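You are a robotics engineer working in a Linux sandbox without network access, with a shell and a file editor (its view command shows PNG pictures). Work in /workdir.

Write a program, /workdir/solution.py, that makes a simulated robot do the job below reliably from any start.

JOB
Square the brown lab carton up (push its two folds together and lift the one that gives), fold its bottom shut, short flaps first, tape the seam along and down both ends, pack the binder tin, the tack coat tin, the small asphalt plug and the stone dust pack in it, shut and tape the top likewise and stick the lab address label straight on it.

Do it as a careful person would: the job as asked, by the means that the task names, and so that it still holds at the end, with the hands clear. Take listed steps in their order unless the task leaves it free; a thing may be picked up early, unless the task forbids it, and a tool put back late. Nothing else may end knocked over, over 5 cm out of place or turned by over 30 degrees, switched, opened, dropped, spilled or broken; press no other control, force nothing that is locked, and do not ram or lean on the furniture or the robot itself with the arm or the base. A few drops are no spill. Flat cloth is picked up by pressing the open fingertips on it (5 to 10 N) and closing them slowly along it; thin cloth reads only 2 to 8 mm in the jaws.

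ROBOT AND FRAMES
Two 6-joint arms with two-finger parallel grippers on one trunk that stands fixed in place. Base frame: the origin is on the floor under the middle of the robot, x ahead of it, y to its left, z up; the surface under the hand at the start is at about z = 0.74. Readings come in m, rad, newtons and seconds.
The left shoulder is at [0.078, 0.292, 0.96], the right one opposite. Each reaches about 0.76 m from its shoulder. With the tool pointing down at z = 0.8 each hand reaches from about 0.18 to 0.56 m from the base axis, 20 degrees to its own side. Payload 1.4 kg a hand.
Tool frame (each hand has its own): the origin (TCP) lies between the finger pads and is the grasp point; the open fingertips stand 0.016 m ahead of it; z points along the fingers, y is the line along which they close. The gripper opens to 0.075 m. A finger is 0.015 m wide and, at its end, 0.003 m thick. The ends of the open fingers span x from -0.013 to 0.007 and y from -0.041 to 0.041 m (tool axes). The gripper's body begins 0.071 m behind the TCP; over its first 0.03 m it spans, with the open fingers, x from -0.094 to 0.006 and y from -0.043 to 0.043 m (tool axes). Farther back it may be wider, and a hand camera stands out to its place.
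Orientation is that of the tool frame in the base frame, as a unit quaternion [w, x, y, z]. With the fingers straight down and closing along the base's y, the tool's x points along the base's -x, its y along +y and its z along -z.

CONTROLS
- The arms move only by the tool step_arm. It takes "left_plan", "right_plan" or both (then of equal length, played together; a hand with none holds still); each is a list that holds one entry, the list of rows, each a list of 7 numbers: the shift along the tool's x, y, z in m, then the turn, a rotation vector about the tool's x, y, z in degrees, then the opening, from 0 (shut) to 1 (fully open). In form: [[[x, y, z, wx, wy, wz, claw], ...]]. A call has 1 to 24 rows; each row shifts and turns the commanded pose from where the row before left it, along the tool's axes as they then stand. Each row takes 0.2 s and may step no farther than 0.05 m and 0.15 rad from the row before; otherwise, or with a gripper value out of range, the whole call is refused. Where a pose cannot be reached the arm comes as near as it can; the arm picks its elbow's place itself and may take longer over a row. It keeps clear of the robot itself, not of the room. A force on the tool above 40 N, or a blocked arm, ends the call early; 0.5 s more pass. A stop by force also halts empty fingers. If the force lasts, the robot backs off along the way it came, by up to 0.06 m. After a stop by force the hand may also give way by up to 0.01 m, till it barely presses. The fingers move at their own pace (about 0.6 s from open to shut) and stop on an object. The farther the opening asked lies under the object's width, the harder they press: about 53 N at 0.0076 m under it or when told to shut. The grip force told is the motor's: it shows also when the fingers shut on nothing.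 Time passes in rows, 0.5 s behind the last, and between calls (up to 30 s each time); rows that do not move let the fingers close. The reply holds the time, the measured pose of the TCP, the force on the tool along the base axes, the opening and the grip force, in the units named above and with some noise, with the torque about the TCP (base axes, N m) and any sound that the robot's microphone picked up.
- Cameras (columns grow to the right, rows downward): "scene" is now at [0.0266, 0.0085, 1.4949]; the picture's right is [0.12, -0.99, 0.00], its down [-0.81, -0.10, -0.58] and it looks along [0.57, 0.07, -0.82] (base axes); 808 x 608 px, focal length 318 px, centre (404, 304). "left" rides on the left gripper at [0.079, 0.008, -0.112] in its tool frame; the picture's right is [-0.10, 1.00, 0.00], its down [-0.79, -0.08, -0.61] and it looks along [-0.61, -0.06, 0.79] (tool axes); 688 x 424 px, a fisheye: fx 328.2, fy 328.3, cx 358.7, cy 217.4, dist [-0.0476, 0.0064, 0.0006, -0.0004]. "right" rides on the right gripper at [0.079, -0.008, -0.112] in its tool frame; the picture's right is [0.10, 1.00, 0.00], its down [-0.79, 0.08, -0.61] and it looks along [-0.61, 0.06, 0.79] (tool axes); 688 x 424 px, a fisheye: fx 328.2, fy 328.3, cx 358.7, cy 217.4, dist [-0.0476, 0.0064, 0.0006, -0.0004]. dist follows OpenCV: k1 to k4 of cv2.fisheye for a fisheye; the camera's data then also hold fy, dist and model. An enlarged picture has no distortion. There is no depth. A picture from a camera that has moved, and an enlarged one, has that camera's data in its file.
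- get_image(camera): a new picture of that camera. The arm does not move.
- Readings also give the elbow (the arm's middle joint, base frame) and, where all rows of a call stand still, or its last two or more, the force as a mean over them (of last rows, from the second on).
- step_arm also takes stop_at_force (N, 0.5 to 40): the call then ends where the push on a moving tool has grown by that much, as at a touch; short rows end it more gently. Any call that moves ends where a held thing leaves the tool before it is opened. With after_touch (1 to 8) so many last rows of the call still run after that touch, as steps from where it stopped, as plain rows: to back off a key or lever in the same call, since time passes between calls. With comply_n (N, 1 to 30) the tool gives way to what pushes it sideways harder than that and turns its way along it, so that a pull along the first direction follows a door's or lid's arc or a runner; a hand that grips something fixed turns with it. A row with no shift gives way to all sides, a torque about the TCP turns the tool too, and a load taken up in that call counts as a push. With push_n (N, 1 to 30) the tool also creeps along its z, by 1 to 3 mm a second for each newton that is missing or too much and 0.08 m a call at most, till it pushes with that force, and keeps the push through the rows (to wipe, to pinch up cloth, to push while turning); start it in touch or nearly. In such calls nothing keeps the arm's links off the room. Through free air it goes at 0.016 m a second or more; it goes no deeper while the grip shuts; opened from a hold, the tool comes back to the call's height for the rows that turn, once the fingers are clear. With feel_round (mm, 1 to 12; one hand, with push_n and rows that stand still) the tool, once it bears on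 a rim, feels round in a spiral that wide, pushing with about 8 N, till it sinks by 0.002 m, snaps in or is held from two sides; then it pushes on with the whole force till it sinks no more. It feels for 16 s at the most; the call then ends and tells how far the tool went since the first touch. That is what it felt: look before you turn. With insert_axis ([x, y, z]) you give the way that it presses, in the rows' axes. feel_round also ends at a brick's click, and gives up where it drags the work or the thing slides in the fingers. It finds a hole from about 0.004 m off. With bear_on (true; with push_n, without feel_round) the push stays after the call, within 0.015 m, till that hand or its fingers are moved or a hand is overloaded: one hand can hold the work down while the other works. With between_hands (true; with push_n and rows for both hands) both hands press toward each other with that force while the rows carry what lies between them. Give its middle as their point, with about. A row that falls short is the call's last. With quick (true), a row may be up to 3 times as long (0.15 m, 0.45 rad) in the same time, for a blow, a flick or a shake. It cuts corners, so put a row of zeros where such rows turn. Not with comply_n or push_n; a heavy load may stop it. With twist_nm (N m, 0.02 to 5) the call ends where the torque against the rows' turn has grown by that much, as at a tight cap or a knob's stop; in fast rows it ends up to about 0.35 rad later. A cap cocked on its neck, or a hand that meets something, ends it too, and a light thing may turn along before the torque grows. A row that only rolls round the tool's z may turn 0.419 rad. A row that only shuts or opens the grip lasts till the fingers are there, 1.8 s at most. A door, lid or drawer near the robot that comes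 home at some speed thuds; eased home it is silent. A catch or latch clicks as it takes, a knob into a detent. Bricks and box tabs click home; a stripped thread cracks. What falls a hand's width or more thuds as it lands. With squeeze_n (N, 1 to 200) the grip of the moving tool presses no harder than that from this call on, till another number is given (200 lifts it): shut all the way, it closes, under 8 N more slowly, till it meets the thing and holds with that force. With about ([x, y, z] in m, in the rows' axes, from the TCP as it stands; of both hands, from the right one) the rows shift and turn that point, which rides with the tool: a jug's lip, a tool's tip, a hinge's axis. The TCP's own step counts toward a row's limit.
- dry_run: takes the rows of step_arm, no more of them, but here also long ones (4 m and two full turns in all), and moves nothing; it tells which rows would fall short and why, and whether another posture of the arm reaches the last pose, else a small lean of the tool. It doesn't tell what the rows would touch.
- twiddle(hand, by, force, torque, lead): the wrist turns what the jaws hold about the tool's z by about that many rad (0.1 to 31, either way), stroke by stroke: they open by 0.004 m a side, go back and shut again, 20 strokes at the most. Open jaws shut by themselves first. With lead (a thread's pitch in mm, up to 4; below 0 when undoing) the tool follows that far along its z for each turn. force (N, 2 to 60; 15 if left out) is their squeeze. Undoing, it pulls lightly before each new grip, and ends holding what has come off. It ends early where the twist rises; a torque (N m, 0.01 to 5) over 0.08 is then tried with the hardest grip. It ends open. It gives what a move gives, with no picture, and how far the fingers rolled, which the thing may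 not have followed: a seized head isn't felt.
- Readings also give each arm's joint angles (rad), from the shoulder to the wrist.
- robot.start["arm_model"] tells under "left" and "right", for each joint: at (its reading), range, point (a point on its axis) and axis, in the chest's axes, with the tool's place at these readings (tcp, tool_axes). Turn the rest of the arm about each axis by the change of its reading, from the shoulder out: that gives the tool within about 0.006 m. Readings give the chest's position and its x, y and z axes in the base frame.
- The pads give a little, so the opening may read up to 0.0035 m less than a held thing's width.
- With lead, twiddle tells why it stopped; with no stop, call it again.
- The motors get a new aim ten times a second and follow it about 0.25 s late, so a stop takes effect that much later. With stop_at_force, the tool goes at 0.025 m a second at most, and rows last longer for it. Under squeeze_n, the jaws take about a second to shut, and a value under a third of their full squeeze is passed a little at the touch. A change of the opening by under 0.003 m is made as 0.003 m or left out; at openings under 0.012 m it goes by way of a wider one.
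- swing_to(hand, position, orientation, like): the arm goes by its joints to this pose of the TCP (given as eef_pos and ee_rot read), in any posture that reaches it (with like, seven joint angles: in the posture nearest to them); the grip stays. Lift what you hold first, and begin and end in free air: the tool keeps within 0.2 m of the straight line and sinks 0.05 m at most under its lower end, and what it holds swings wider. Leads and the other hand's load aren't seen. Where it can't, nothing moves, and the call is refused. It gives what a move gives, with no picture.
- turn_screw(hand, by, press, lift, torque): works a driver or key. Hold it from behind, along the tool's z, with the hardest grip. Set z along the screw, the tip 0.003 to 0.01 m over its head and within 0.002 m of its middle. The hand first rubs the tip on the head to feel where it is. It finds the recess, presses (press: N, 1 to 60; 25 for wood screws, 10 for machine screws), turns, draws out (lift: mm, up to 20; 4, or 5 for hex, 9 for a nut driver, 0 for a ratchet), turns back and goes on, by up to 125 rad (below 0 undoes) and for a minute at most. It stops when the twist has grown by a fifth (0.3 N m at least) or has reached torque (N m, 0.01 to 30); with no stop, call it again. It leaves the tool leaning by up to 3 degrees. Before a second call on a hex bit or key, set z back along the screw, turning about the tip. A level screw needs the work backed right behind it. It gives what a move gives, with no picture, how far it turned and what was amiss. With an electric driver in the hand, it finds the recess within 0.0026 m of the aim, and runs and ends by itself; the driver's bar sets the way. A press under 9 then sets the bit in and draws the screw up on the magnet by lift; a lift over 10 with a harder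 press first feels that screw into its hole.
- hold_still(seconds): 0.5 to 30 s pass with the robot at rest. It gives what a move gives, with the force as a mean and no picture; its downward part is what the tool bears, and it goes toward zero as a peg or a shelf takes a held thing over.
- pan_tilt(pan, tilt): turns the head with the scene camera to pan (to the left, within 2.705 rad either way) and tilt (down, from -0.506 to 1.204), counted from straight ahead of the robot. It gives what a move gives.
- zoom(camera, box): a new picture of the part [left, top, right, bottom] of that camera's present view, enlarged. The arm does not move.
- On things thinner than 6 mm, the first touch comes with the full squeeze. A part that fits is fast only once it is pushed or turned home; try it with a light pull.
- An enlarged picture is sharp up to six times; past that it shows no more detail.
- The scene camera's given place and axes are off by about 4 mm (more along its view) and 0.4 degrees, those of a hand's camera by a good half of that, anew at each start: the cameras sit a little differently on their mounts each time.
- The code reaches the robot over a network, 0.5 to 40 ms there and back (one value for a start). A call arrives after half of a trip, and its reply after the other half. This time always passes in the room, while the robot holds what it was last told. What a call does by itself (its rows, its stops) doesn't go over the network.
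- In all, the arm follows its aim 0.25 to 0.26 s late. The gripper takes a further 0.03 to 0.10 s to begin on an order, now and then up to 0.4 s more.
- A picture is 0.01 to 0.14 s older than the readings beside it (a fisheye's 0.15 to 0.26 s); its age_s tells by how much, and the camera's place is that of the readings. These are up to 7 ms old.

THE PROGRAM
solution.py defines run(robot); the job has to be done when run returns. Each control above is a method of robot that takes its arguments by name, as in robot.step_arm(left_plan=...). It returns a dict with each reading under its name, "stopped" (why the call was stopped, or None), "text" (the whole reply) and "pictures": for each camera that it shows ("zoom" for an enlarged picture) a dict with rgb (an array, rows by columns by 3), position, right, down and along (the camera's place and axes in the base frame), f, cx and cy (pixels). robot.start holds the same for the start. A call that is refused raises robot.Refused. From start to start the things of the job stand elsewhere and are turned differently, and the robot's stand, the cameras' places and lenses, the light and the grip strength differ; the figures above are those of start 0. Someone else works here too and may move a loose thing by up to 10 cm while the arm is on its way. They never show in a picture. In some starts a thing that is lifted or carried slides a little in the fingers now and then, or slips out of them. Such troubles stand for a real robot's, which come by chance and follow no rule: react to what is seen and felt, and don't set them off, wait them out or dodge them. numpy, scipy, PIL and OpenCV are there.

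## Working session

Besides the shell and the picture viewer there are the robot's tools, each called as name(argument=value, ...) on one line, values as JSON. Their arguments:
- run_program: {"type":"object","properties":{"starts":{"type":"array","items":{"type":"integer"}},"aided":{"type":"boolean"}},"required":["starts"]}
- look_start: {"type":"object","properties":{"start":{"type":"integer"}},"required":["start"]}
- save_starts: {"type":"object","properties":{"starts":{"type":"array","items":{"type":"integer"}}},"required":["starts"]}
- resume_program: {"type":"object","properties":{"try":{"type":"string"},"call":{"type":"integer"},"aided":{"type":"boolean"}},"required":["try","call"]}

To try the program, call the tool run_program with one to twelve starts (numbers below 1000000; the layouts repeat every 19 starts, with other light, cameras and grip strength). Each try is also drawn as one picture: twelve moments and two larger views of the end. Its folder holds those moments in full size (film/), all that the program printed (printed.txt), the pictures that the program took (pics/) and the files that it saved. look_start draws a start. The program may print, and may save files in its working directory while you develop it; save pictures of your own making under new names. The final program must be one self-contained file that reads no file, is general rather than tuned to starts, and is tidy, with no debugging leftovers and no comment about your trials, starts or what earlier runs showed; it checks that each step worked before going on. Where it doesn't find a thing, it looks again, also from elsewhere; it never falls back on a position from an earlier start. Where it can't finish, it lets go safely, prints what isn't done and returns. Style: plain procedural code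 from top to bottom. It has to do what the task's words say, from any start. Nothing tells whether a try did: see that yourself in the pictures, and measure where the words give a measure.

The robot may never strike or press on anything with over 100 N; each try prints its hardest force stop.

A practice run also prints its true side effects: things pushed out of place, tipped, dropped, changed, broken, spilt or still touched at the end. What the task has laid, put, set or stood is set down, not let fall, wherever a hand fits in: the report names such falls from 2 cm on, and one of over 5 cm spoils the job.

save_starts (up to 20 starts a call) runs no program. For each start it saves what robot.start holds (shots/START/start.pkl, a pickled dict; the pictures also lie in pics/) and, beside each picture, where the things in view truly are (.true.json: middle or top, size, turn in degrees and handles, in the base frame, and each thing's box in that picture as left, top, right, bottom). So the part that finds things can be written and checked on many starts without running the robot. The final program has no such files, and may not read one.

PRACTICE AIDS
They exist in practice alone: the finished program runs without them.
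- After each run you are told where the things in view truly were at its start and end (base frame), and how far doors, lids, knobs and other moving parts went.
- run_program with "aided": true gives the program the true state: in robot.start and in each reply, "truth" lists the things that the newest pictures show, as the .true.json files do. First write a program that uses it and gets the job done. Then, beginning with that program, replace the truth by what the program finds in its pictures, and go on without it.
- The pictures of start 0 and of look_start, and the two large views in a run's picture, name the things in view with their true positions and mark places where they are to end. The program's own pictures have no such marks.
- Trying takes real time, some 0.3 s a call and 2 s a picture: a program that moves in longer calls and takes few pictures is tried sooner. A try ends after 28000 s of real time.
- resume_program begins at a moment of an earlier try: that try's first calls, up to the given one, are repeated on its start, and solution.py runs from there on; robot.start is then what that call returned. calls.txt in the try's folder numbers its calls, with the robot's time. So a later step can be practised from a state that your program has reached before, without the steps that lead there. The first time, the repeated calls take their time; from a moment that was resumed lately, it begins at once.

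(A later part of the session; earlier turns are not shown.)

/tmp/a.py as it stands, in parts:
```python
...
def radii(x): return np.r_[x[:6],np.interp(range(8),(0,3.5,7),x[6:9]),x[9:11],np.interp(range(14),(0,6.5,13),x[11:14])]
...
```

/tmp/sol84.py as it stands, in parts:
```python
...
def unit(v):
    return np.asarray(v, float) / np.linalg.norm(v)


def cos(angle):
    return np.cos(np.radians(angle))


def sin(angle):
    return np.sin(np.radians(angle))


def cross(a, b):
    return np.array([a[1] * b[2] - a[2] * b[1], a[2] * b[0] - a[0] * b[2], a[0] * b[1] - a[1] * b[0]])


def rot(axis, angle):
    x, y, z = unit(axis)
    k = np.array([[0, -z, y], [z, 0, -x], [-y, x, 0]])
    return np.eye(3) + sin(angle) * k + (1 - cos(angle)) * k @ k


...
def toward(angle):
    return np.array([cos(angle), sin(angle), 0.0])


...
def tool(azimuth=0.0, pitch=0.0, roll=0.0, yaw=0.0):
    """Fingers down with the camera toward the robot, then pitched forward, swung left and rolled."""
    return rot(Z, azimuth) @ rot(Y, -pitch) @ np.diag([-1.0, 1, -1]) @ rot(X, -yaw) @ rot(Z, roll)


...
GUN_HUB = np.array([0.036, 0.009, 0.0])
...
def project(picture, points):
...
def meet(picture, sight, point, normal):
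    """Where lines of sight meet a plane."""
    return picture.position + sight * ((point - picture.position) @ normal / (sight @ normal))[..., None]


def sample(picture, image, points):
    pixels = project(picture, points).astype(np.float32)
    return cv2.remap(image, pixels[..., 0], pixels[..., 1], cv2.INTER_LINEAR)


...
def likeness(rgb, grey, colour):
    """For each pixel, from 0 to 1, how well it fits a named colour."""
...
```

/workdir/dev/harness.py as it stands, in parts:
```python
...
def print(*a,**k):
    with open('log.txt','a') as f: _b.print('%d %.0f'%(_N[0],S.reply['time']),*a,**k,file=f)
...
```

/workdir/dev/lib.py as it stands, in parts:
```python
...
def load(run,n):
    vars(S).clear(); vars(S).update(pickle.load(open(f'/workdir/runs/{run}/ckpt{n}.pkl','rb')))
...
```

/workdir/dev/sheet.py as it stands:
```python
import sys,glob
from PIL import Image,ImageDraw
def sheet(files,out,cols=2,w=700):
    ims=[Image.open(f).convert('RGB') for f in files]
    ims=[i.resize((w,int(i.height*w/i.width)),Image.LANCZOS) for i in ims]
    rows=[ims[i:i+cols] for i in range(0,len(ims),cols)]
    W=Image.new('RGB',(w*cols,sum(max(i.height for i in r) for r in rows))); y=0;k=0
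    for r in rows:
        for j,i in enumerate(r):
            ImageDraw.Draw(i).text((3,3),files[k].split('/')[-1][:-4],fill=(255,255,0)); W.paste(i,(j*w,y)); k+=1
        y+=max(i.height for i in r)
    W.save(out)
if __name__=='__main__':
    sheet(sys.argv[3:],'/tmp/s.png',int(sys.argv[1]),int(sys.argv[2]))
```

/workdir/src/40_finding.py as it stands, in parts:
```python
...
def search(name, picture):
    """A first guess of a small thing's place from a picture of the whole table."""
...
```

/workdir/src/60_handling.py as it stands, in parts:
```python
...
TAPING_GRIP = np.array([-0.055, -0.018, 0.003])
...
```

```bash
cd /workdir && cat dev/lib.py; sed -n 1,110p src/40_finding.py; for f in runs/083_start{96,104,109}/log.txt runs/081_start47/log.txt; do grep -E "tape_s.* gun .* t[0-9] " $f | sed -E 's/.* gun \[[^]]*\] (y[-0-9.]* t[0-9]*).*/\1/' | tr '\n' ' '; echo; done
```

```text
import glob,pickle,sys,numpy as np
np.set_printoptions(precision=3,suppress=True,linewidth=200)
for f in sorted(glob.glob('/workdir/src/[0-9]*.py')): exec(compile(open(f).read(),f,'exec'))
def load(run,n):
    vars(S).clear(); vars(S).update(pickle.load(open(f'/workdir/runs/{run}/ckpt{n}.pkl','rb')))
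def detail(poses,w=(0.0,0.022),n=4):
    cl=[]
    for hand,o in zip(SIDE,w):
        points,radii,joints=arm_cloud(hand,poses[hand],o,False)
        names=sum([[nm]*len(b) for nm,b in zip(('f','f','plate','b1','b2','cam','stalk'),hand_blocks(0.0))],[])+['fore%d'%i for i in range(8)]+['wr1','wr2']+['up%d'%i for i in range(14)]
        cl.append((np.vstack([points,np.linspace(joints[1],joints[2],14)]),np.r_[radii,np.full(14,0.027)],np.array(names)))
    (a,ra,na),(b,rb,nb)=cl; D=cdist(a,b)-ra[:,None]-rb; seen={}; g=lambda s:s.rstrip('0123456789') if s[0] in 'fuw' else s
    for k in np.argsort(D.ravel())[:6000]:
        i,j=np.unravel_index(k,D.shape); seen.setdefault((g(na[i]),g(nb[j])),(na[i],nb[j],round(D[i,j]*1000)))
    return ', '.join(' '.join(map(str,v)) for v in list(seen.values())[:n])
# ---------------------------------------------------------------- finding the things

def patch(centre, half, round_=False):
    return part(centre, np.eye(3), half, round_)


def look(colour, z, radius, parts, paints=(1,)):
    """A thing's colour, the height and radius to look at, and its parts that have the colour (1) or hide it (0)."""
    return SimpleNamespace(colour=colour, z=z, radius=radius, parts=parts, paints=paints)


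TIN = [patch(-0.005 * Z, (0.0268, 0.0268, 0.013), True), patch(0.013 * Z, (0.0275, 0.0275, 0.005), True),
       patch(0.018 * Z, (0.0245, 0.0245, 0), True)]
LOOKS = {"gun": look("red", GUN_Z, 0.2, [patch((-0.089, -0.018, 0), (0.062, 0.0098, 0.0148)),
                                         patch(GUN_HUB + 0.0265 * Z, (0.036, 0.036, 0), True)], (1, 1)),
         "label": look("white", LABEL_Z, 0.11, [patch(0 * Z, (*LABEL / 2, 0))]),
         "binder tin": look("red", 0.758, 0.08, TIN, (1, 0, 1)),
         "tack coat tin": look("blue", 0.758, 0.08, TIN, (1, 0, 1)),
         "small asphalt plug": look("dark", 0.759, 0.08, [patch(0 * Z, ITEMS["small asphalt plug"][1], True)]),
         PACK: look("green", 0.757, 0.09, [patch(0 * Z, ITEMS[PACK][1]), patch(0.017 * Z, (0.028, 0.0185, 0))], (1, 0))}
MAP_STEP = 0.003


def table_map(picture, colour, z, ignore=()):
    """A colour's likeness seen from straight above, and the place of each cell."""
    grid = np.stack(np.meshgrid(np.arange(0.08, 1.1, MAP_STEP), np.arange(-0.9, 0.9, MAP_STEP), [z]), -1)[:, :, 0]
    image = likeness(picture.rgb, table_colour(picture), colour) * (1 - hidden(picture, ignore))
    return sample(picture, image, grid), grid


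def blob(picture, colour, z, radius, ignore=()):
    """The place on the table where a colour best fills a disc and not the ring round it."""
    values, grid = table_map(picture, colour, z, ignore)
    front, back, right, left = S.table
    on_table = (grid[..., 0] > front) & (grid[..., 0] < back - 0.03) & (grid[..., 1] > right + 0.03) & (grid[..., 1] < left - 0.03)
    reach = int(1.6 * radius / MAP_STEP)
    distance = np.hypot(*(np.indices((2 * reach + 1,) * 2) - reach)) * MAP_STEP
    disc, ring = distance < radius, (distance > 1.25 * radius) & (distance < 1.6 * radius)
    response = cv2.filter2D(values, -1, np.float32(disc / disc.sum() - ring / ring.sum())) * on_table
    return grid[np.unravel_index(response.argmax(), response.shape)]


def find_table(picture):
    """Front, back, right and left edge. The robot's plate may hide the front one."""
    values, grid = table_map(picture, "table", TABLE)
    xs, ys = grid[0, :, 0], grid[:, 0, 1]
    depth, span = int(0.7 / MAP_STEP), int(1.4 / MAP_STEP)
    across = np.convolve(values[:, (xs > 0.35) & (xs < 0.75)].mean(1) - 0.3, np.ones(span), "valid")
    right = ys[across.argmax()]
    profile = values[(ys > right + 0.03) & (ys < right + 1.37)].mean(0)
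    drop = np.convolve(profile, np.r_[-np.ones(6), np.ones(6)], "same")
    back = xs[depth:][drop[depth:-6].argmax()]
    return np.array([back - 0.7, back, right, right + 1.4])


def find_poster(picture):
    """The instruction sheet that leans at the back of the table."""
    view = aimed(picture, np.array([S.table[0] + 0.53, S.table[2:].mean(), TABLE + 0.12]), 0.42, 600)
    white = likeness(view.rgb, view.grey, "white") * (1 - hidden(view))
    shapes = cv2.findContours(np.uint8(white > 0.5), cv2.RETR_EXTERNAL, cv2.CHAIN_APPROX_SIMPLE)[0]
    inner = [cv2.convexHull(a) for a in shapes if a.min() > 0]
    if not inner:
        raise Trouble("the instruction sheet is not in view")
    view.rgb[:] = view.grey
    cv2.fillConvexPoly(view.rgb, max(inner, key=cv2.contourArea), (1.4 * view.grey).clip(0, 255).tolist())

    def sheet(n):
        return SimpleNamespace(at=n[:2], yaw=n[2], lean=POSTER_LEAN)

    fit = match(view, "white", lambda n: shape("poster", sheet(n)), [S.table[0] + 0.46, S.table[2:].mean(), 0], [0.03, 0.03, 3])
    if fit.share < 0.85:
        raise Trouble("the instruction sheet is not in view")
    return sheet(fit.numbers)


def refine(name, picture, guess):
    """A small thing's place from one picture, near a guess; None if it isn't seen there."""
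    looks = LOOKS[name]
    view = aimed(picture, level(guess.at, looks.z), looks.radius, 300)
    others = [other for other in S.things if other != name and other != "poster" and (name, other) != ("label", "feeder")]
    away = 0.018 * toward(heading(view.R[:, 2]))[:2]
    turns = {"gun": (0, -35, 35), "label": (0, -30, 30), PACK: range(0, 180, 30)}.get(name)
    pivot = GUN_HUB * (name == "gun")

    def thing(n):
        return SimpleNamespace(at=n[:2] - (rot(Z, n[2]) @ pivot)[:2], yaw=n[2])

    def parts_for(n):
        return placed(looks.parts, level(thing(n).at, looks.z), rot(Z, n[2]))

    middle = guess.at[:2] + (rot(Z, guess.yaw) @ pivot)[:2]
    starts = [(*middle, guess.yaw + turn) for turn in turns] if turns else [(*middle + k * away, guess.yaw) for k in (0, -1, 1)]
    fit = max((match(view, looks.colour, parts_for, start, [0.012, 0.012, 8 * bool(turns)], others, looks.paints)
               for start in starts), key=lambda fit: fit.score)
    if name == "gun" and picture.camera == "scene" and fit.visible < 0.55:
        fit.numbers[2] = guess.yaw  # the handle is hidden, and the hub doesn't tell the turn
    return thing(fit.numbers) if fit.share > 0.65 and fit.visible > (0.2 if name == "gun" else 0.45) else None


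def search(name, picture):
    """A first guess of a small thing's place from a picture of the whole table."""
    colour, z = LOOKS[name].colour, LOOKS[name].z
    others = [other for other in S.things if other != name and (name, other) != ("label", "feeder")]
    if name == "label":
        return SimpleNamespace(at=blob(picture, colour, z, 0.048, others), yaw=0.0)
    if name != "gun":
        return SimpleNamespace(at=blob(picture, colour, z, 0.035 if name == PACK else 0.028, others), yaw=0.0)
    hub = blob(picture, "gun", GUN_Z, 0.054, others)
    yaws, scores = np.arange(-180, 180, 2.0), 0
    for paint, ends in (("red", ([-0.15, -0.018, 0], [-0.04, -0.018, 0])), ("orange", ([0.105, -0.008, 0], [0.135, -0.03, 0]))):
y43.0 t0 y43.0 t1 y43.0 t1 y43.0 t1 
y35.0 t0 y35.0 t1 
y35.0 t0 y35.0 t1 y35.0 t0 y35.0 t0 
y35.0 t1 y35.0 t0 
```

```bash
cd /workdir && ls runs/088_start145/pics | grep right.png | tr '\n' ' '; cat runs/088_start145/pics/$(ls runs/088_start145/pics | grep right.json | tail -2 | head -1); python3 - <<'E'
from PIL import Image
import glob
fs=sorted(glob.glob('runs/088_start145/pics/*right.png')); print(fs)
ims=[Image.open(f).crop((120,0,560,260)).resize((880,520),Image.LANCZOS) for f in fs[-4:-1]]
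W=Image.new('RGB',(880,1560))
for k,i in enumerate(ims): W.paste(i,(0,520*k))
W.save('/tmp/a.png')
E
```

```text
276_right.png 288_right.png 303_right.png 350_right.png 379_right.png {"position": [0.3001, -0.2893, 1.119], "right": [0.0319, 0.9861, -0.1631], "down": [-0.676, 0.1414, 0.7231], "along": [0.7362, 0.0871, 0.6712], "f": 328.2, "cx": 358.7, "cy": 217.4, "fy": 328.3, "dist": [-0.0476, 0.0064, 0.0006, -0.0004], "model": "fisheye", "age_s": 0.235}['runs/088_start145/pics/276_right.png', 'runs/088_start145/pics/288_right.png', 'runs/088_start145/pics/303_right.png', 'runs/088_start145/pics/350_right.png', 'runs/088_start145/pics/379_right.png']
```

View /tmp/a.png

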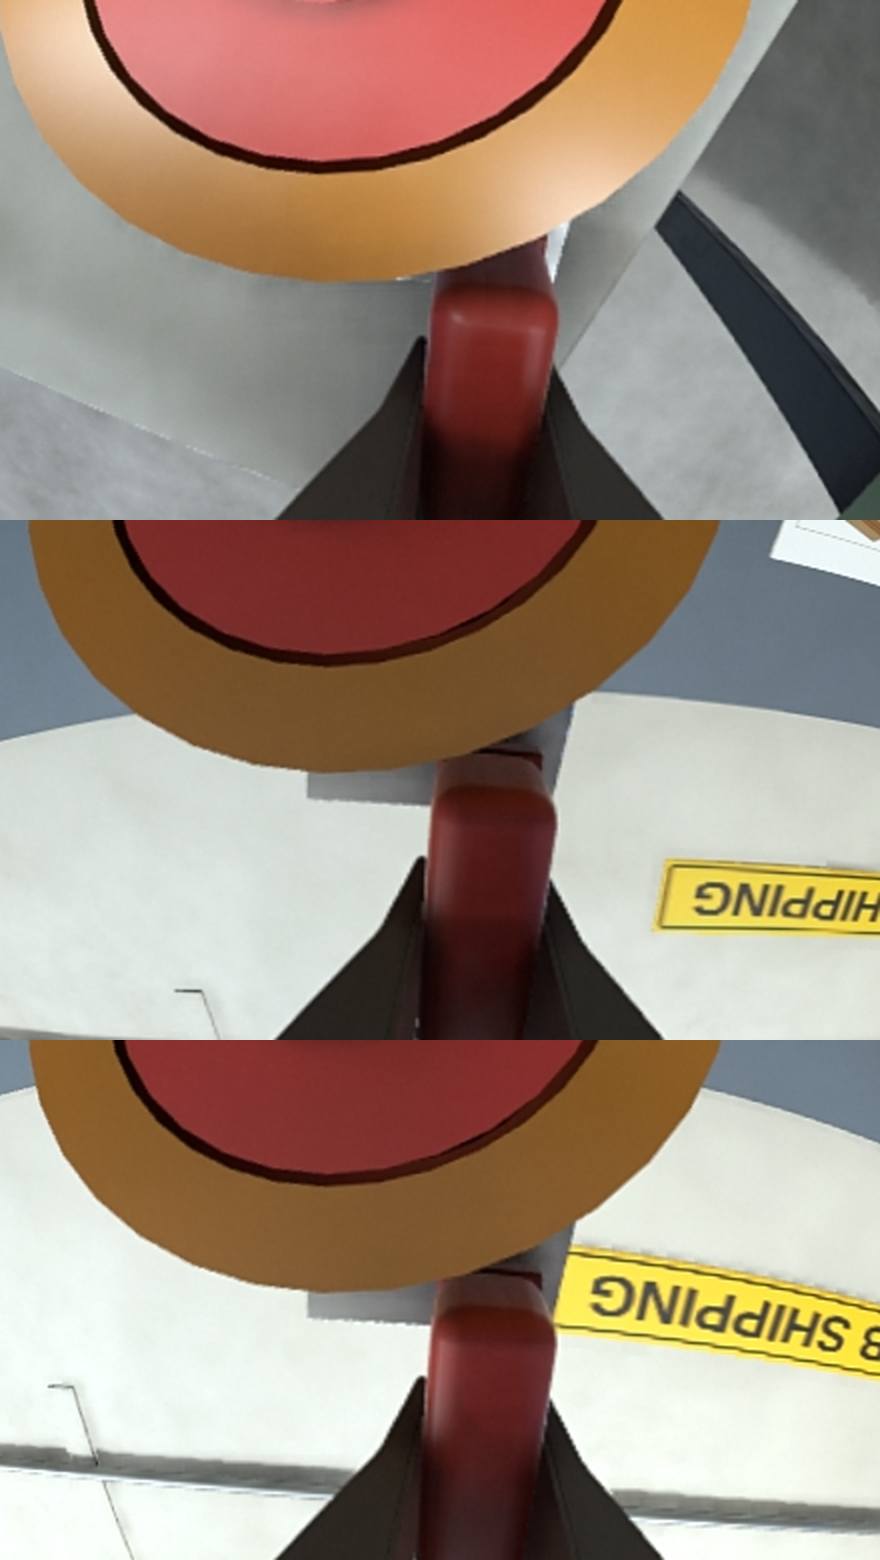

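```bash
cd /workdir && cat > dev/ring.py <<'E'
exec(open('/workdir/dev/lib.py').read())
import json
from PIL import Image
def pic(f):
    d=json.load(open(f[:-4]+'.json'))
    R=np.column_stack([unit([0.10,1,0]),unit([-0.79,0.08,-0.61]),unit([-0.61,0.06,0.79])]); R=Rotation.from_matrix(R).as_matrix()
    return SimpleNamespace(rgb=np.array(Image.open(f).convert('RGB')),f=d['f'],dist=d['dist'],middle=np.array([d['cx'],d['cy']])-0.5,position=np.array([0.079,-0.008,-0.112]),R=R)
G=tool(-180).T  # gun axes in tool axes
def ring(p,n0,free,show=None):
    def frame(n):
        R=rot(Y,-n[3])@G
        return n[:3]+R@(GUN_HUB+0.026*Z-TAPING_GRIP),R
    n=np.array(n0,float); spokes=np.array([toward(a) for a in range(110,251,4)]); red=cv2.GaussianBlur(p.rgb[...,0].astype(np.float32),(0,0),0.8)
    for it in range(2):
        c,R=frame(n); radii=np.arange(0.024,0.05,0.0001)
        pts=c+(radii[None,:,None]*spokes[:,None])@R.T
        v=sample(p,red,pts); ok=project(p,pts)[...,1]>2
        w=25; pad=np.pad(v,((0,0),(w,w)),'edge'); okp=np.pad(ok,((0,0),(w,w)))
        dip=np.minimum(pad[:,:-2*w],pad[:,2*w:])/(v+10)*okp[:,:-2*w]*okp[:,2*w:]
        k=dip.argmax(1); good=dip.max(1)>1.3
        sight=pts[np.arange(len(k)),k][good]-p.position
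        def full(x): m=n.copy(); m[free]=x; return m
        def res(x):
            c,R=frame(full(x)); return np.linalg.norm(meet(p,sight,c,R[:,2])-c,axis=1)-0.0372
        s=least_squares(res,n[free],loss='soft_l1',f_scale=0.0002,x_scale=np.array([1e-3,1e-3,1e-3,1])[free]); n=full(s.x)
    return n,good.sum(),np.median(np.abs(s.fun))
for run in sys.argv[1:]:
  for d in sorted(glob.glob('runs/%s*'%run)):
    first=None; out=[]
    for f in sorted(glob.glob(d+'/pics/*_right.png')):
        p=pic(f); 
        if likeness(p.rgb,np.array([128,128,128]),'red')[5:40,240:330].mean()<0.7: first=None; continue
        j=json.load(open(f[:-4]+'.json'))
        if j['along'][2]<-0.5:
            first,k,r=ring(p,[0,0,0,0],[0,1,2]); out.append('\n  %s zero %s %d %.2f'%(f[-13:-10],(first*1000).round(1)[:3],k,r*1000))
        elif first is not None:
            n,k,r=ring(p,first,[0,1,3]); out.append(' | %s %s sw %.1f %d %.2f'%(f[-13:-10],((n-first)*1000).round(1)[:2],n[3],k,r*1000))
    print(d,*out)
E
python3 dev/ring.py 081 083 088 086
```

```text
runs/081_start47 
  278 zero [-5.5  6.  70.8] 36 0.05 
  290 zero [-0.6 -0.4 -1.2] 36 0.08  | 307 [0. 0.] sw -0.0 36 0.08  | 360 [ 3.7 -0.2] sw -0.9 36 0.07 
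  366 zero [ 2.8 -0.6 -2.3] 36 0.09 
  393 zero [-0.9  0.3 -2.4] 36 0.10  | 410 [ 0.2 -0.3] sw -0.1 36 0.08
runs/083_start100 
  303 zero [ 22.1   4.1 -89. ] 0 nan 
  313 zero [-2.9  0.3 -1.8] 36 0.06 
  330 zero [-9.   6.  69.9] 36 0.06 
  342 zero [-3.8  0.  -1.6] 36 0.06 
  371 zero [-11.2   5.7  69.9] 36 0.07 
  379 zero [-2.6  0.1 -1.2] 36 0.08 
  408 zero [-9.   4.5 69.6] 36 0.05 
  422 zero [-3.2  0.3 -1.3] 36 0.02
runs/083_start104 
  253 zero [ 21.5   2.7 -89. ] 0 nan 
  263 zero [-3.7  1.8  0.6] 36 0.03  | 278 [-0.  -0.3] sw 0.2 36 0.07  | 336 [-0.2 -0.9] sw 0.3 36 0.04 
  343 zero [-3.8  1.   1. ] 36 0.03 
  377 zero [-1.3  1.7  0.8] 36 0.02  | 392 [-0.1 -0.2] sw 0.2 36 0.03  | 450 [-0.1 -0.7] sw 0.1 36 0.03 
  456 zero [-1.4  1.   0.9] 36 0.07
runs/083_start109 
  268 zero [-6.4  0.8 66.7] 36 0.08 
  278 zero [ 0.8 -0.8 -2.6] 36 0.09  | 292 [1.9 0.7] sw 3.1 34 0.01  | 335 [8.7 1.5] sw 1.8 28 0.08
runs/083_start96 
  258 zero [ 21.6   2.9 -89. ] 0 nan 
  268 zero [-5.2  1.4  2.6] 36 0.05  | 282 [-0.  0.] sw 0.0 36 0.01  | 325 [-0.2 -0.3] sw -0.0 36 0.05
runs/088_start145 
  276 zero [-1.2  3.  71.1] 36 0.06 
  288 zero [ 2.4  0.1 -3.5] 36 0.04  | 303 [ 0.6 -0.8] sw 6.0 34 0.07  | 350 [ 0.5 -0.7] sw 6.1 34 0.09
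runs/086_start135 
  285 zero [ 23.2   6.8 -89. ] 0 nan 
  291 zero [-2.2 -2.1 -0.7] 36 0.05  | 301 [0.  0.4] sw 0.4 36 0.07  | 330 [9.  1.1] sw -0.4 32 0.06 
  600 zero [-11.2  -1.3  70.3] 36 0.07 
  606 zero [-1.2 -2.1 -0.5] 36 0.08  | 615 [0.9 0.8] sw 6.5 36 0.05  | 642 [6.4 0.8] sw 6.3 32 0.12
runs/086_start136 
  250 zero [-9.1  2.3 75.9] 36 0.07 
  256 zero [-2.6 -3.5  2.6] 36 0.06  | 266 [0.2 0.3] sw 0.1 36 0.09  | 295 [0.1 0.7] sw 0.2 36 0.08 
  593 zero [-10.2   5.3  72.2] 36 0.08 
  601 zero [-1.5 -3.3  3. ] 36 0.10  | 611 [0.  0.1] sw 0.0 36 0.08  | 638 [0.1 1. ] sw -0.5 36 0.07
runs/086_start137
runs/086_start140 
  240 zero [-6.7  0.7 72.1] 36 0.04 
  246 zero [ 0.7 -1.5 -0.4] 36 0.02  | 256 [0.1 0.1] sw 0.0 36 0.04  | 285 [0.1 0.2] sw -0.1 36 0.02
runs/086_start141 
  292 zero [-4.6 -0.7 71.9] 36 0.08 
  301 zero [ 2.2 -0.2 -1.7] 36 0.07  | 311 [0.2 0. ] sw -0.2 36 0.09  | 340 [ 0.2 -0.5] sw -0.3 36 0.08 
  640 zero [-7.3  1.1 70.5] 36 0.06 
  649 zero [ 3.6 -0.7 -2.2] 35 0.07  | 658 [0.1 0.1] sw -0.1 34 0.04 
  698 zero [ 20.7   1.3 -89. ] 0 nan 
  707 zero [ 2.9 -0.8 -1.3] 36 0.08  | 717 [-0.   0.1] sw 0.1 36 0.09  | 743 [0.1 0.4] sw 0.0 35 0.08
runs/086_start143 
  268 zero [-9.   9.1 67.3] 36 0.09 
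  276 zero [ 2.6  0.8 -6.4] 36 0.07  | 286 [0.1 0.5] sw 0.2 36 0.07  | 315 [0.3 0.9] sw 0.1 36 0.07 
  635 zero [-9.2  4.9 65.1] 36 0.06 
  641 zero [-0.4  1.9 -7.3] 36 0.10  | 650 [ 0.  -0.1] sw 0.1 36 0.02 
  690 zero [-9.   6.4 64.8] 36 0.06 
  696 zero [ 0.8  2.2 -6.3] 36 0.03  | 705 [-0.  -0.1] sw 0.0 36 0.05  | 731 [ 6.1 -0.3] sw -0.8 32 0.05
runs/086_start145 
  268 zero [-1.4  4.  69.6] 36 0.07 
  275 zero [ 4.1 -0.7 -2.7] 34 0.02  | 285 [0.4 0.1] sw 6.7 32 0.16  | 314 [ 0.1 -0.5] sw 7.2 32 0.11
runs/086_start146 
  269 zero [-5.5  5.3 64.6] 36 0.06 
  276 zero [ 0.9  0.1 -8.5] 36 0.10  | 286 [ 0.3 -0.4] sw 0.1 36 0.07  | 315 [ 0.2 -0.3] sw -0.3 36 0.09
runs/086_start148 
  245 zero [-2.6 -0.2  4.4] 36 0.09  | 255 [-0.  -0.2] sw 0.1 36 0.03 
  288 zero [-3.7 -0.2  5.3] 36 0.05  | 298 [ 0.  -0.2] sw 0.0 36 0.01  | 326 [-0.2 -0.5] sw 0.4 36 0.02 
  803 zero [-3.4  0.   3.9] 36 0.07  | 812 [-0.1 -0.4] sw 0.4 36 0.02  | 838 [ 0.1 -0. ] sw 0.2 36 0.02
runs/086_start149 
  286 zero [ 2.1 -1.9  1.8] 36 0.06  | 296 [0.3 0.2] sw -0.3 36 0.08  | 325 [0.4 0.4] sw -0.3 36 0.08 
  610 zero [ 1.7 -1.2  1.8] 36 0.08  | 619 [ 0.  -0.1] sw -0.0 36 0.03  | 646 [0.2 0.1] sw -0.5 36 0.05
runs/086_start150 
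  247 zero [-9.8 -0.1 71.2] 36 0.07 
  253 zero [ 1.8 -2.5 -2.2] 36 0.07  | 263 [0.  0.1] sw -0.1 36 0.07  | 292 [-0.1 -0.3] sw -0.2 36 0.05 
  718 zero [-12.8  -2.9  70.8] 36 0.08 
  725 zero [ 2.6 -2.4 -1.8] 36 0.08  | 734 [-0.1  0. ] sw 0.0 36 0.09  | 760 [-0.2  0.1] sw -0.2 36 0.03
runs/086_start151 
  267 zero [-8.   3.  69.3] 36 0.07 
  273 zero [ 1.9 -0.6 -3.7] 36 0.05  | 283 [0.1 0.1] sw -0.1 36 0.04  | 312 [0.1 0.5] sw -0.5 36 0.07 
  608 zero [-3.3  2.1 65.1] 36 0.06 
  615 zero [ 3.  -1.3 -4.8] 36 0.07  | 625 [0.1 0.4] sw 0.3 35 0.05  | 651 [0.4 1.5] sw -0.7 36 0.08
numpy/_core/fromnumeric.py:3860: RuntimeWarning: Mean of empty slice.
  return _methods._mean(a, axis=axis, dtype=dtype,
numpy/_core/_methods.py:144: RuntimeWarning: invalid value encountered in scalar divide
  ret = ret.dtype.type(ret / rcount)
```

```bash
cd /workdir && cat > dev/roller.py <<'E'
import re,sys,numpy as np,glob
for run in sys.argv[1:]:
  for d in sorted(glob.glob('runs/%s*'%run)):
    out=[]
    for l in open(d+'/log.txt'):
        m=re.search(r'tape_s (\d+).* gun \[([^]]*)\] y([-\d.]+) t(\d+) \| \[([^]]*)\] ([-\d.]+) .* top \S* (.*)',l)
        if not m or int(m[4])<70: continue
        g=np.array(m[2].split(),float); y,t=np.radians([float(m[3]),float(m[4])]); c=np.array(m[5].split(),float); cy=np.radians(float(m[6]))
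        u=np.array([np.cos(cy),np.sin(cy),0]); v=np.array([-u[1],u[0],0]); Z=np.array([0,0,1.])
        # gun z ~ -v, tilted; x has heading y and is normal to z
        h=np.array([np.cos(y),np.sin(y),0]); steep=abs(h@v)>0.3
        if steep:
            z=-v*np.sin(t)+Z*np.cos(t); x=h*1.0; x=x-Z*(x@z)/z[2] if abs(z[2])>0.01 else -Z; x/=np.linalg.norm(x); x*=-np.sign(x[2])
            r=g+0.142*x-0.0505*np.cross(z,x)-c; out.append('%s t%s u%.0f v%.0f z%.0f %s'%(m[1],m[4],r@u*1000,r@v*1000,r[2]*1000,m[7][-8:]))
        else: out.append('%s t%s yaw%.0f v0 %.0f'%(m[1],m[4],np.degrees(y-cy),(g-c)@v*1000))
    print(d); print('  '+' | '.join(out))
E
python3 dev/roller.py 081 083_start104 083_start109 083_start96 088
```

```text
runs/081_start47
  1735 t94 u142 v16 z2  | 1736 t95 u118 v20 z83 rip | 1737 t94 u115 v17 z78 rip | 1738 t93 u113 v9 z66 riprip | 1739 t93 u18 v11 z65 rip, rip | 1745 t93 yaw7 v0 3 | 1746 t91 yaw2 v0 5 | 1747 t92 yaw2 v0 4 | 1748 t91 yaw2 v0 5 | 1735 t94 u141 v5 z-1 rip | 1736 t95 u117 v8 z79 rip, rip | 1737 t94 u114 v5 z78 rip, rip | 1738 t93 u112 v-3 z65 , riprip | 1739 t93 u16 v-2 z64 rip, rip | 1745 t93 yaw6 v0 -2 | 1746 t91 yaw2 v0 0 | 1747 t92 yaw2 v0 3 | 1748 t91 yaw1 v0 2
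runs/083_start104
  1744 t94 u141 v10 z3 rip | 1745 t95 u123 v14 z80 riprip | 1746 t94 u121 v12 z80 riprip | 1747 t92 u122 v2 z63 ipriprip | 1748 t93 u26 v5 z64 rip, rip | 1754 t93 yaw6 v0 1 | 1755 t91 yaw1 v0 3 | 1756 t92 yaw1 v0 6 | 1757 t91 yaw1 v0 6 | 1744 t94 u141 v4 z-1  | 1745 t95 u119 v7 z80 rip, rip | 1746 t95 u117 v8 z79 rip, rip | 1747 t93 u117 v-2 z65 , riprip | 1748 t93 u24 v-1 z64 rip, rip | 1754 t94 yaw8 v0 -3 | 1755 t91 yaw2 v0 -1 | 1756 t91 yaw3 v0 -1 | 1757 t91 yaw2 v0 0
runs/083_start109
  1744 t96 u141 v18 z2  | 1745 t97 u122 v20 z84  | 1746 t97 u117 v20 z83  | 1747 t94 u117 v8 z65 rip | 1748 t95 u28 v11 z65 rip, rip | 1754 t95 yaw10 v0 3 | 1755 t91 yaw4 v0 6 | 1756 t92 yaw3 v0 11 | 1757 t92 yaw3 v0 12 | 1760 t92 yaw3 v0 10 | 1761 t92 yaw2 v0 4 | 1762 t91 yaw2 v0 4 | 1763 t92 yaw2 v0 11 | 1766 t95 yaw11 v0 12 | 1767 t97 u108 v23 z118 pripsnap
runs/083_start96
  1744 t94 u142 v1 z7 rip | 1745 t94 u116 v0 z84 rip, rip | 1746 t93 u113 v-2 z83 rip, rip | 1747 t90 yaw174 v0 -14 | 1748 t91 u26 v-8 z62 rip, rip | 1754 t92 yaw1 v0 -2 | 1755 t91 yaw-2 v0 6 | 1756 t92 yaw-2 v0 10 | 1757 t91 yaw-2 v0 11 | 1760 t91 yaw-2 v0 5 | 1761 t92 yaw-4 v0 0 | 1762 t92 yaw-4 v0 -1 | 1763 t92 yaw-3 v0 6 | 1766 t92 yaw1 v0 8 | 1767 t93 u96 v3 z122 pripsnap
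runs/088_start145
  1808 t100 u142 v28 z12  | 1809 t101 u115 v30 z93  | 1810 t100 u113 v28 z90  | 1811 t96 u116 v9 z65 rip | 1812 t97 u25 v15 z65 riprip | 1818 t97 yaw13 v0 8 | 1819 t92 yaw6 v0 10 | 1820 t91 yaw6 v0 13 | 1821 t90 yaw6 v0 14 | 1824 t90 yaw6 v0 10 | 1825 t90 yaw3 v0 7 | 1826 t90 yaw3 v0 7 | 1827 t90 yaw6 v0 12 | 1830 t98 u-182 v35 z117 pripsnap | 1831 t100 u99 v39 z129 pripsnap
```

```bash
cd /workdir && sed -n 111,227p src/40_finding.py; grep -n "def viewpoints" -A16 src/50_calibrate.py; cat src/90_run.py
```

```text
        points = np.array([hub + (np.linspace(*ends, 12) - GUN_HUB) @ rot(Z, yaw).T for yaw in yaws])
        scores += sample(picture, likeness(picture.rgb, table_colour(picture), paint), points).mean(1)
    yaw = yaws[scores.argmax()]
    return SimpleNamespace(at=hub - rot(Z, yaw) @ GUN_HUB, yaw=yaw)


def note(name, thing):
    if name == "label":
        thing.yaw = (thing.yaw + 90) % 180 - 90
        S.things["feeder"] = changed(thing, at=thing.at + 0.026 * toward(thing.yaw)[:2])
    S.things[name] = thing
    return thing


def seen_from_head(name, guess):
    for _ in range(3):
        thing = refine(name, close_up(level(guess.at, LOOKS[name].z), LOOKS[name].radius), guess)
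        if not thing or apart(thing.at, guess.at) < 0.02:
            return thing
        guess = thing
    return None


def seen_from_hands(name):
    """Search the table with the hands' cameras."""
    for (hand, side), (x, y) in product(SIDE.items(), ((0.55, 0.42), (0.55, 0.15), (0.35, 0.52))):
        stop = next(viewpoints(hand, np.array([x, side * y, TABLE]), unit([-0.3, 0.2 * side, 1]), 0.28, 0.38), None)
        if stop:
            park(OTHER[hand])
            travel({hand: stop})
            wait(0.5)
            picture = photo(hand)
            thing = refine(name, picture, search(name, picture))
            if thing and apart(thing.at, (x, side * y)) < 0.25:
                return thing
    return None


def locate(name):
    """Find a small thing anew: where it was, elsewhere on the table, or hidden from the head."""
    survey()
    thing = name in S.things and seen_from_head(name, S.things[name])
    thing = thing or seen_from_head(name, search(name, S.overview)) or seen_from_hands(name)
    if not thing:
        raise Trouble(f"the {name} was not found")
    return note(name, thing)


def survey():
    """With the arms out of the way, note the small things that have been moved."""
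    park()
    S.overview = photo("scene")
    for name in [name for name in LOOKS if name in S.things]:
        known = S.things[name]
        thing = refine(name, S.overview, known)
        if not thing or apart(thing.at, known.at) > 0.012:
            guess = search(name, S.overview)
            if apart(guess.at, known.at) < 0.13 and (thing := seen_from_head(name, guess)):
                note(name, thing)


def see_carton(*guesses):
    """Fit the carton's place, and its fold angle while no flaps hold it square; keep the guess that fits best.
    With one end shut its outline is the same any way up, so the first guess and an unchanged place count more."""
    guesses = guesses or [S.things["carton"]]
    centre = carton_centre(guesses[0])
    view = aimed(close_up(centre, 0.3), centre, 0.34)

    def fitted(guess):
        loose = guess.fold > FLAT and not any(guess.upper + guess.lower)
        fit = match(view, "card", lambda n: shape("carton", changed(guess, at=n[:2], yaw=n[2], fold=n[3])),
                    [*guess.at[:2], guess.yaw, guess.fold], [0.016, 0.016, 5, 6 * loose], ["gun"])
        fit.score *= (1.04 if guess is guesses[0] else 1) * (0.9 if apart(fit.numbers, guess.at) > 0.025 else 1)
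        return fit, changed(guess, at=fit.numbers[:2], yaw=fit.numbers[2], fold=fit.numbers[3])

    left, right, near, far = guesses[0].upper
    half_done = [changed(guesses[0], upper=upper) for upper in ((60, 60, near, far), (left, right, near, 25), (left, right, near, 45))]
    for options in (guesses, half_done):
        fit, carton = max(map(fitted, options), key=lambda pair: pair[0].score)
        if fit.share > 0.85 and fit.visible > 0.35:
            return note("carton", carton)
    raise Trouble("the carton is not seen as it should be")


def find_flat_carton():
    values, grid = table_map(S.overview, "bare card", TABLE + 0.012, ["poster", "gun"])
    solid = cv2.morphologyEx(np.uint8(values > 0.5), cv2.MORPH_OPEN, np.ones((7, 7), np.uint8))
    count, labels, stats, _ = cv2.connectedComponentsWithStats(cv2.dilate(solid, np.ones((5, 5), np.uint8)))
    if count < 2:
        raise Trouble("the flat carton is not in view")
    points = grid[labels == 1 + stats[1:, cv2.CC_STAT_AREA].argmax()]
    way = np.linalg.eigh(np.cov(points[:, :2].T))[1][:, 1]
    see_carton(SimpleNamespace(at=points.mean(0)[:2], yaw=heading(way) % 180 - 180, stance="lying", fold=FLAT,
                               upper=(0, 0, 0, 0), lower=(0, 0, 0, 0)))


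def look_round():
    """Find the table and what the head sees on it."""
    park()
    S.overview, S.things = photo("scene"), {name: S.things[name] for name in S.things if name == "poster"}
    S.table = find_table(S.overview)
    if "poster" not in S.things:
        note("poster", find_poster(S.overview))
    for name in ("gun", "carton", "label", *ITEMS):
        if name == "carton":
            find_flat_carton()
        elif thing := seen_from_head(name, search(name, S.overview)):
            note(name, thing)


def find_things():
    look_round()
    for name in LOOKS:
        if name not in S.things:
            locate(name)


93:def viewpoints(hand, target, facing, near, far):
94-    """Poses with plenty of room from which a hand's camera sees a point from about a direction."""
95-    lens, sight = np.array([0.079, 0.008 * SIDE[hand], -0.112]), unit([-0.45, -0.05 * SIDE[hand], 0.89])
96-    chance, world = np.random.default_rng(0), obstacles()
97-    for _ in range(1500):
98-        away = unit(facing + 0.6 * chance.normal(size=3))
99-        R = axes(unit(cross(away, chance.normal(size=3))), -away) @ axes(unit(cross(sight, Y)), sight).T
100-        pose = target + chance.uniform(near, far) * away - R @ lens, R
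101-        if away @ facing > 0.6 and room(hand, pose, world) > 0.045:
102-            yield pose
103-
104-
105-def varied(hand, poses, count):
106-    """Some of the poses, as unlike each other as can be, ordered for short ways."""
107-    angles = np.array([inverse(hand, pose) for pose in poses])
108-    unlike = np.linalg.norm(angles[:, None] - angles, axis=-1)
109-    chosen = [int(angles[:, 5].argmin())]
# ---------------------------------------------------------------- the job

def begin(robot):
    vars(S).clear()
    S.robot, S.reply, S.heard, S.things, S.gun_home = robot, robot.start, "", {}, None
    S.error = {"scene": np.zeros(6), "left": np.zeros(15), "right": np.zeros(15)}
    S.grey = {camera: np.full(3, 140.0) for camera in S.error}
    S.held, S.claw, S.sent, S.aim = dict.fromkeys(SIDE), dict.fromkeys(SIDE, OPEN), {}, {}
    take_stock()
    ask("pan_tilt", pan=0.0, tilt=1.05)


def attempt(step, *arguments):
    """Try a step until it works, six times at most."""
    for _ in range(6):
        try:
            step(*arguments)
            return True
        except (Trouble, S.robot.Refused) as trouble:
            print(f"{step.__name__}: {trouble}")
        for _ in range(3):
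            try:
                withdraw()
                break
            except (Trouble, S.robot.Refused) as trouble:
                print(f"withdraw: {trouble}")
    return False


STEPS = [("look at the table", look_round),
         ("calibrate the arms", calibrate),
         ("find the things", find_things),
         ("move the tape gun aside", stage_gun),
         ("slide the flat carton into place", drag_flat_carton),
         *((f"keep the {name} within reach", keep_in_reach, name) for name in ITEMS),
         ("square the carton up", square_carton),
         ("stand it bottom up", turn_carton, "on flaps"),
         ("fold its bottom shut", fold_flaps),
         ("tape its bottom", tape_seam),
         ("turn it over", turn_carton, "upright"),
         *((f"pack the {name}", pack, name) for name in SLOTS),
         ("fold its top shut", fold_flaps),
         ("tape its top", tape_seam),
         ("stick the label on it", stick_label),
         ("put the tape gun back", return_gun)]


def run(robot):
    begin(robot)
    undone = [what for what, *_ in STEPS]
    for what, step, *arguments in STEPS:
        if attempt(step, *arguments):
            undone.remove(what)
        elif step is not stick_label:
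            break
    attempt(let_go)
    if undone:
        print("Not done:", "; ".join(undone))
```

```bash
cd /workdir && python3 dev/sheet.py 8 200 runs/086_start{135,136,140,141,143,146,148,149,150,151}/tail_*.png
```

```text
(no output)
```

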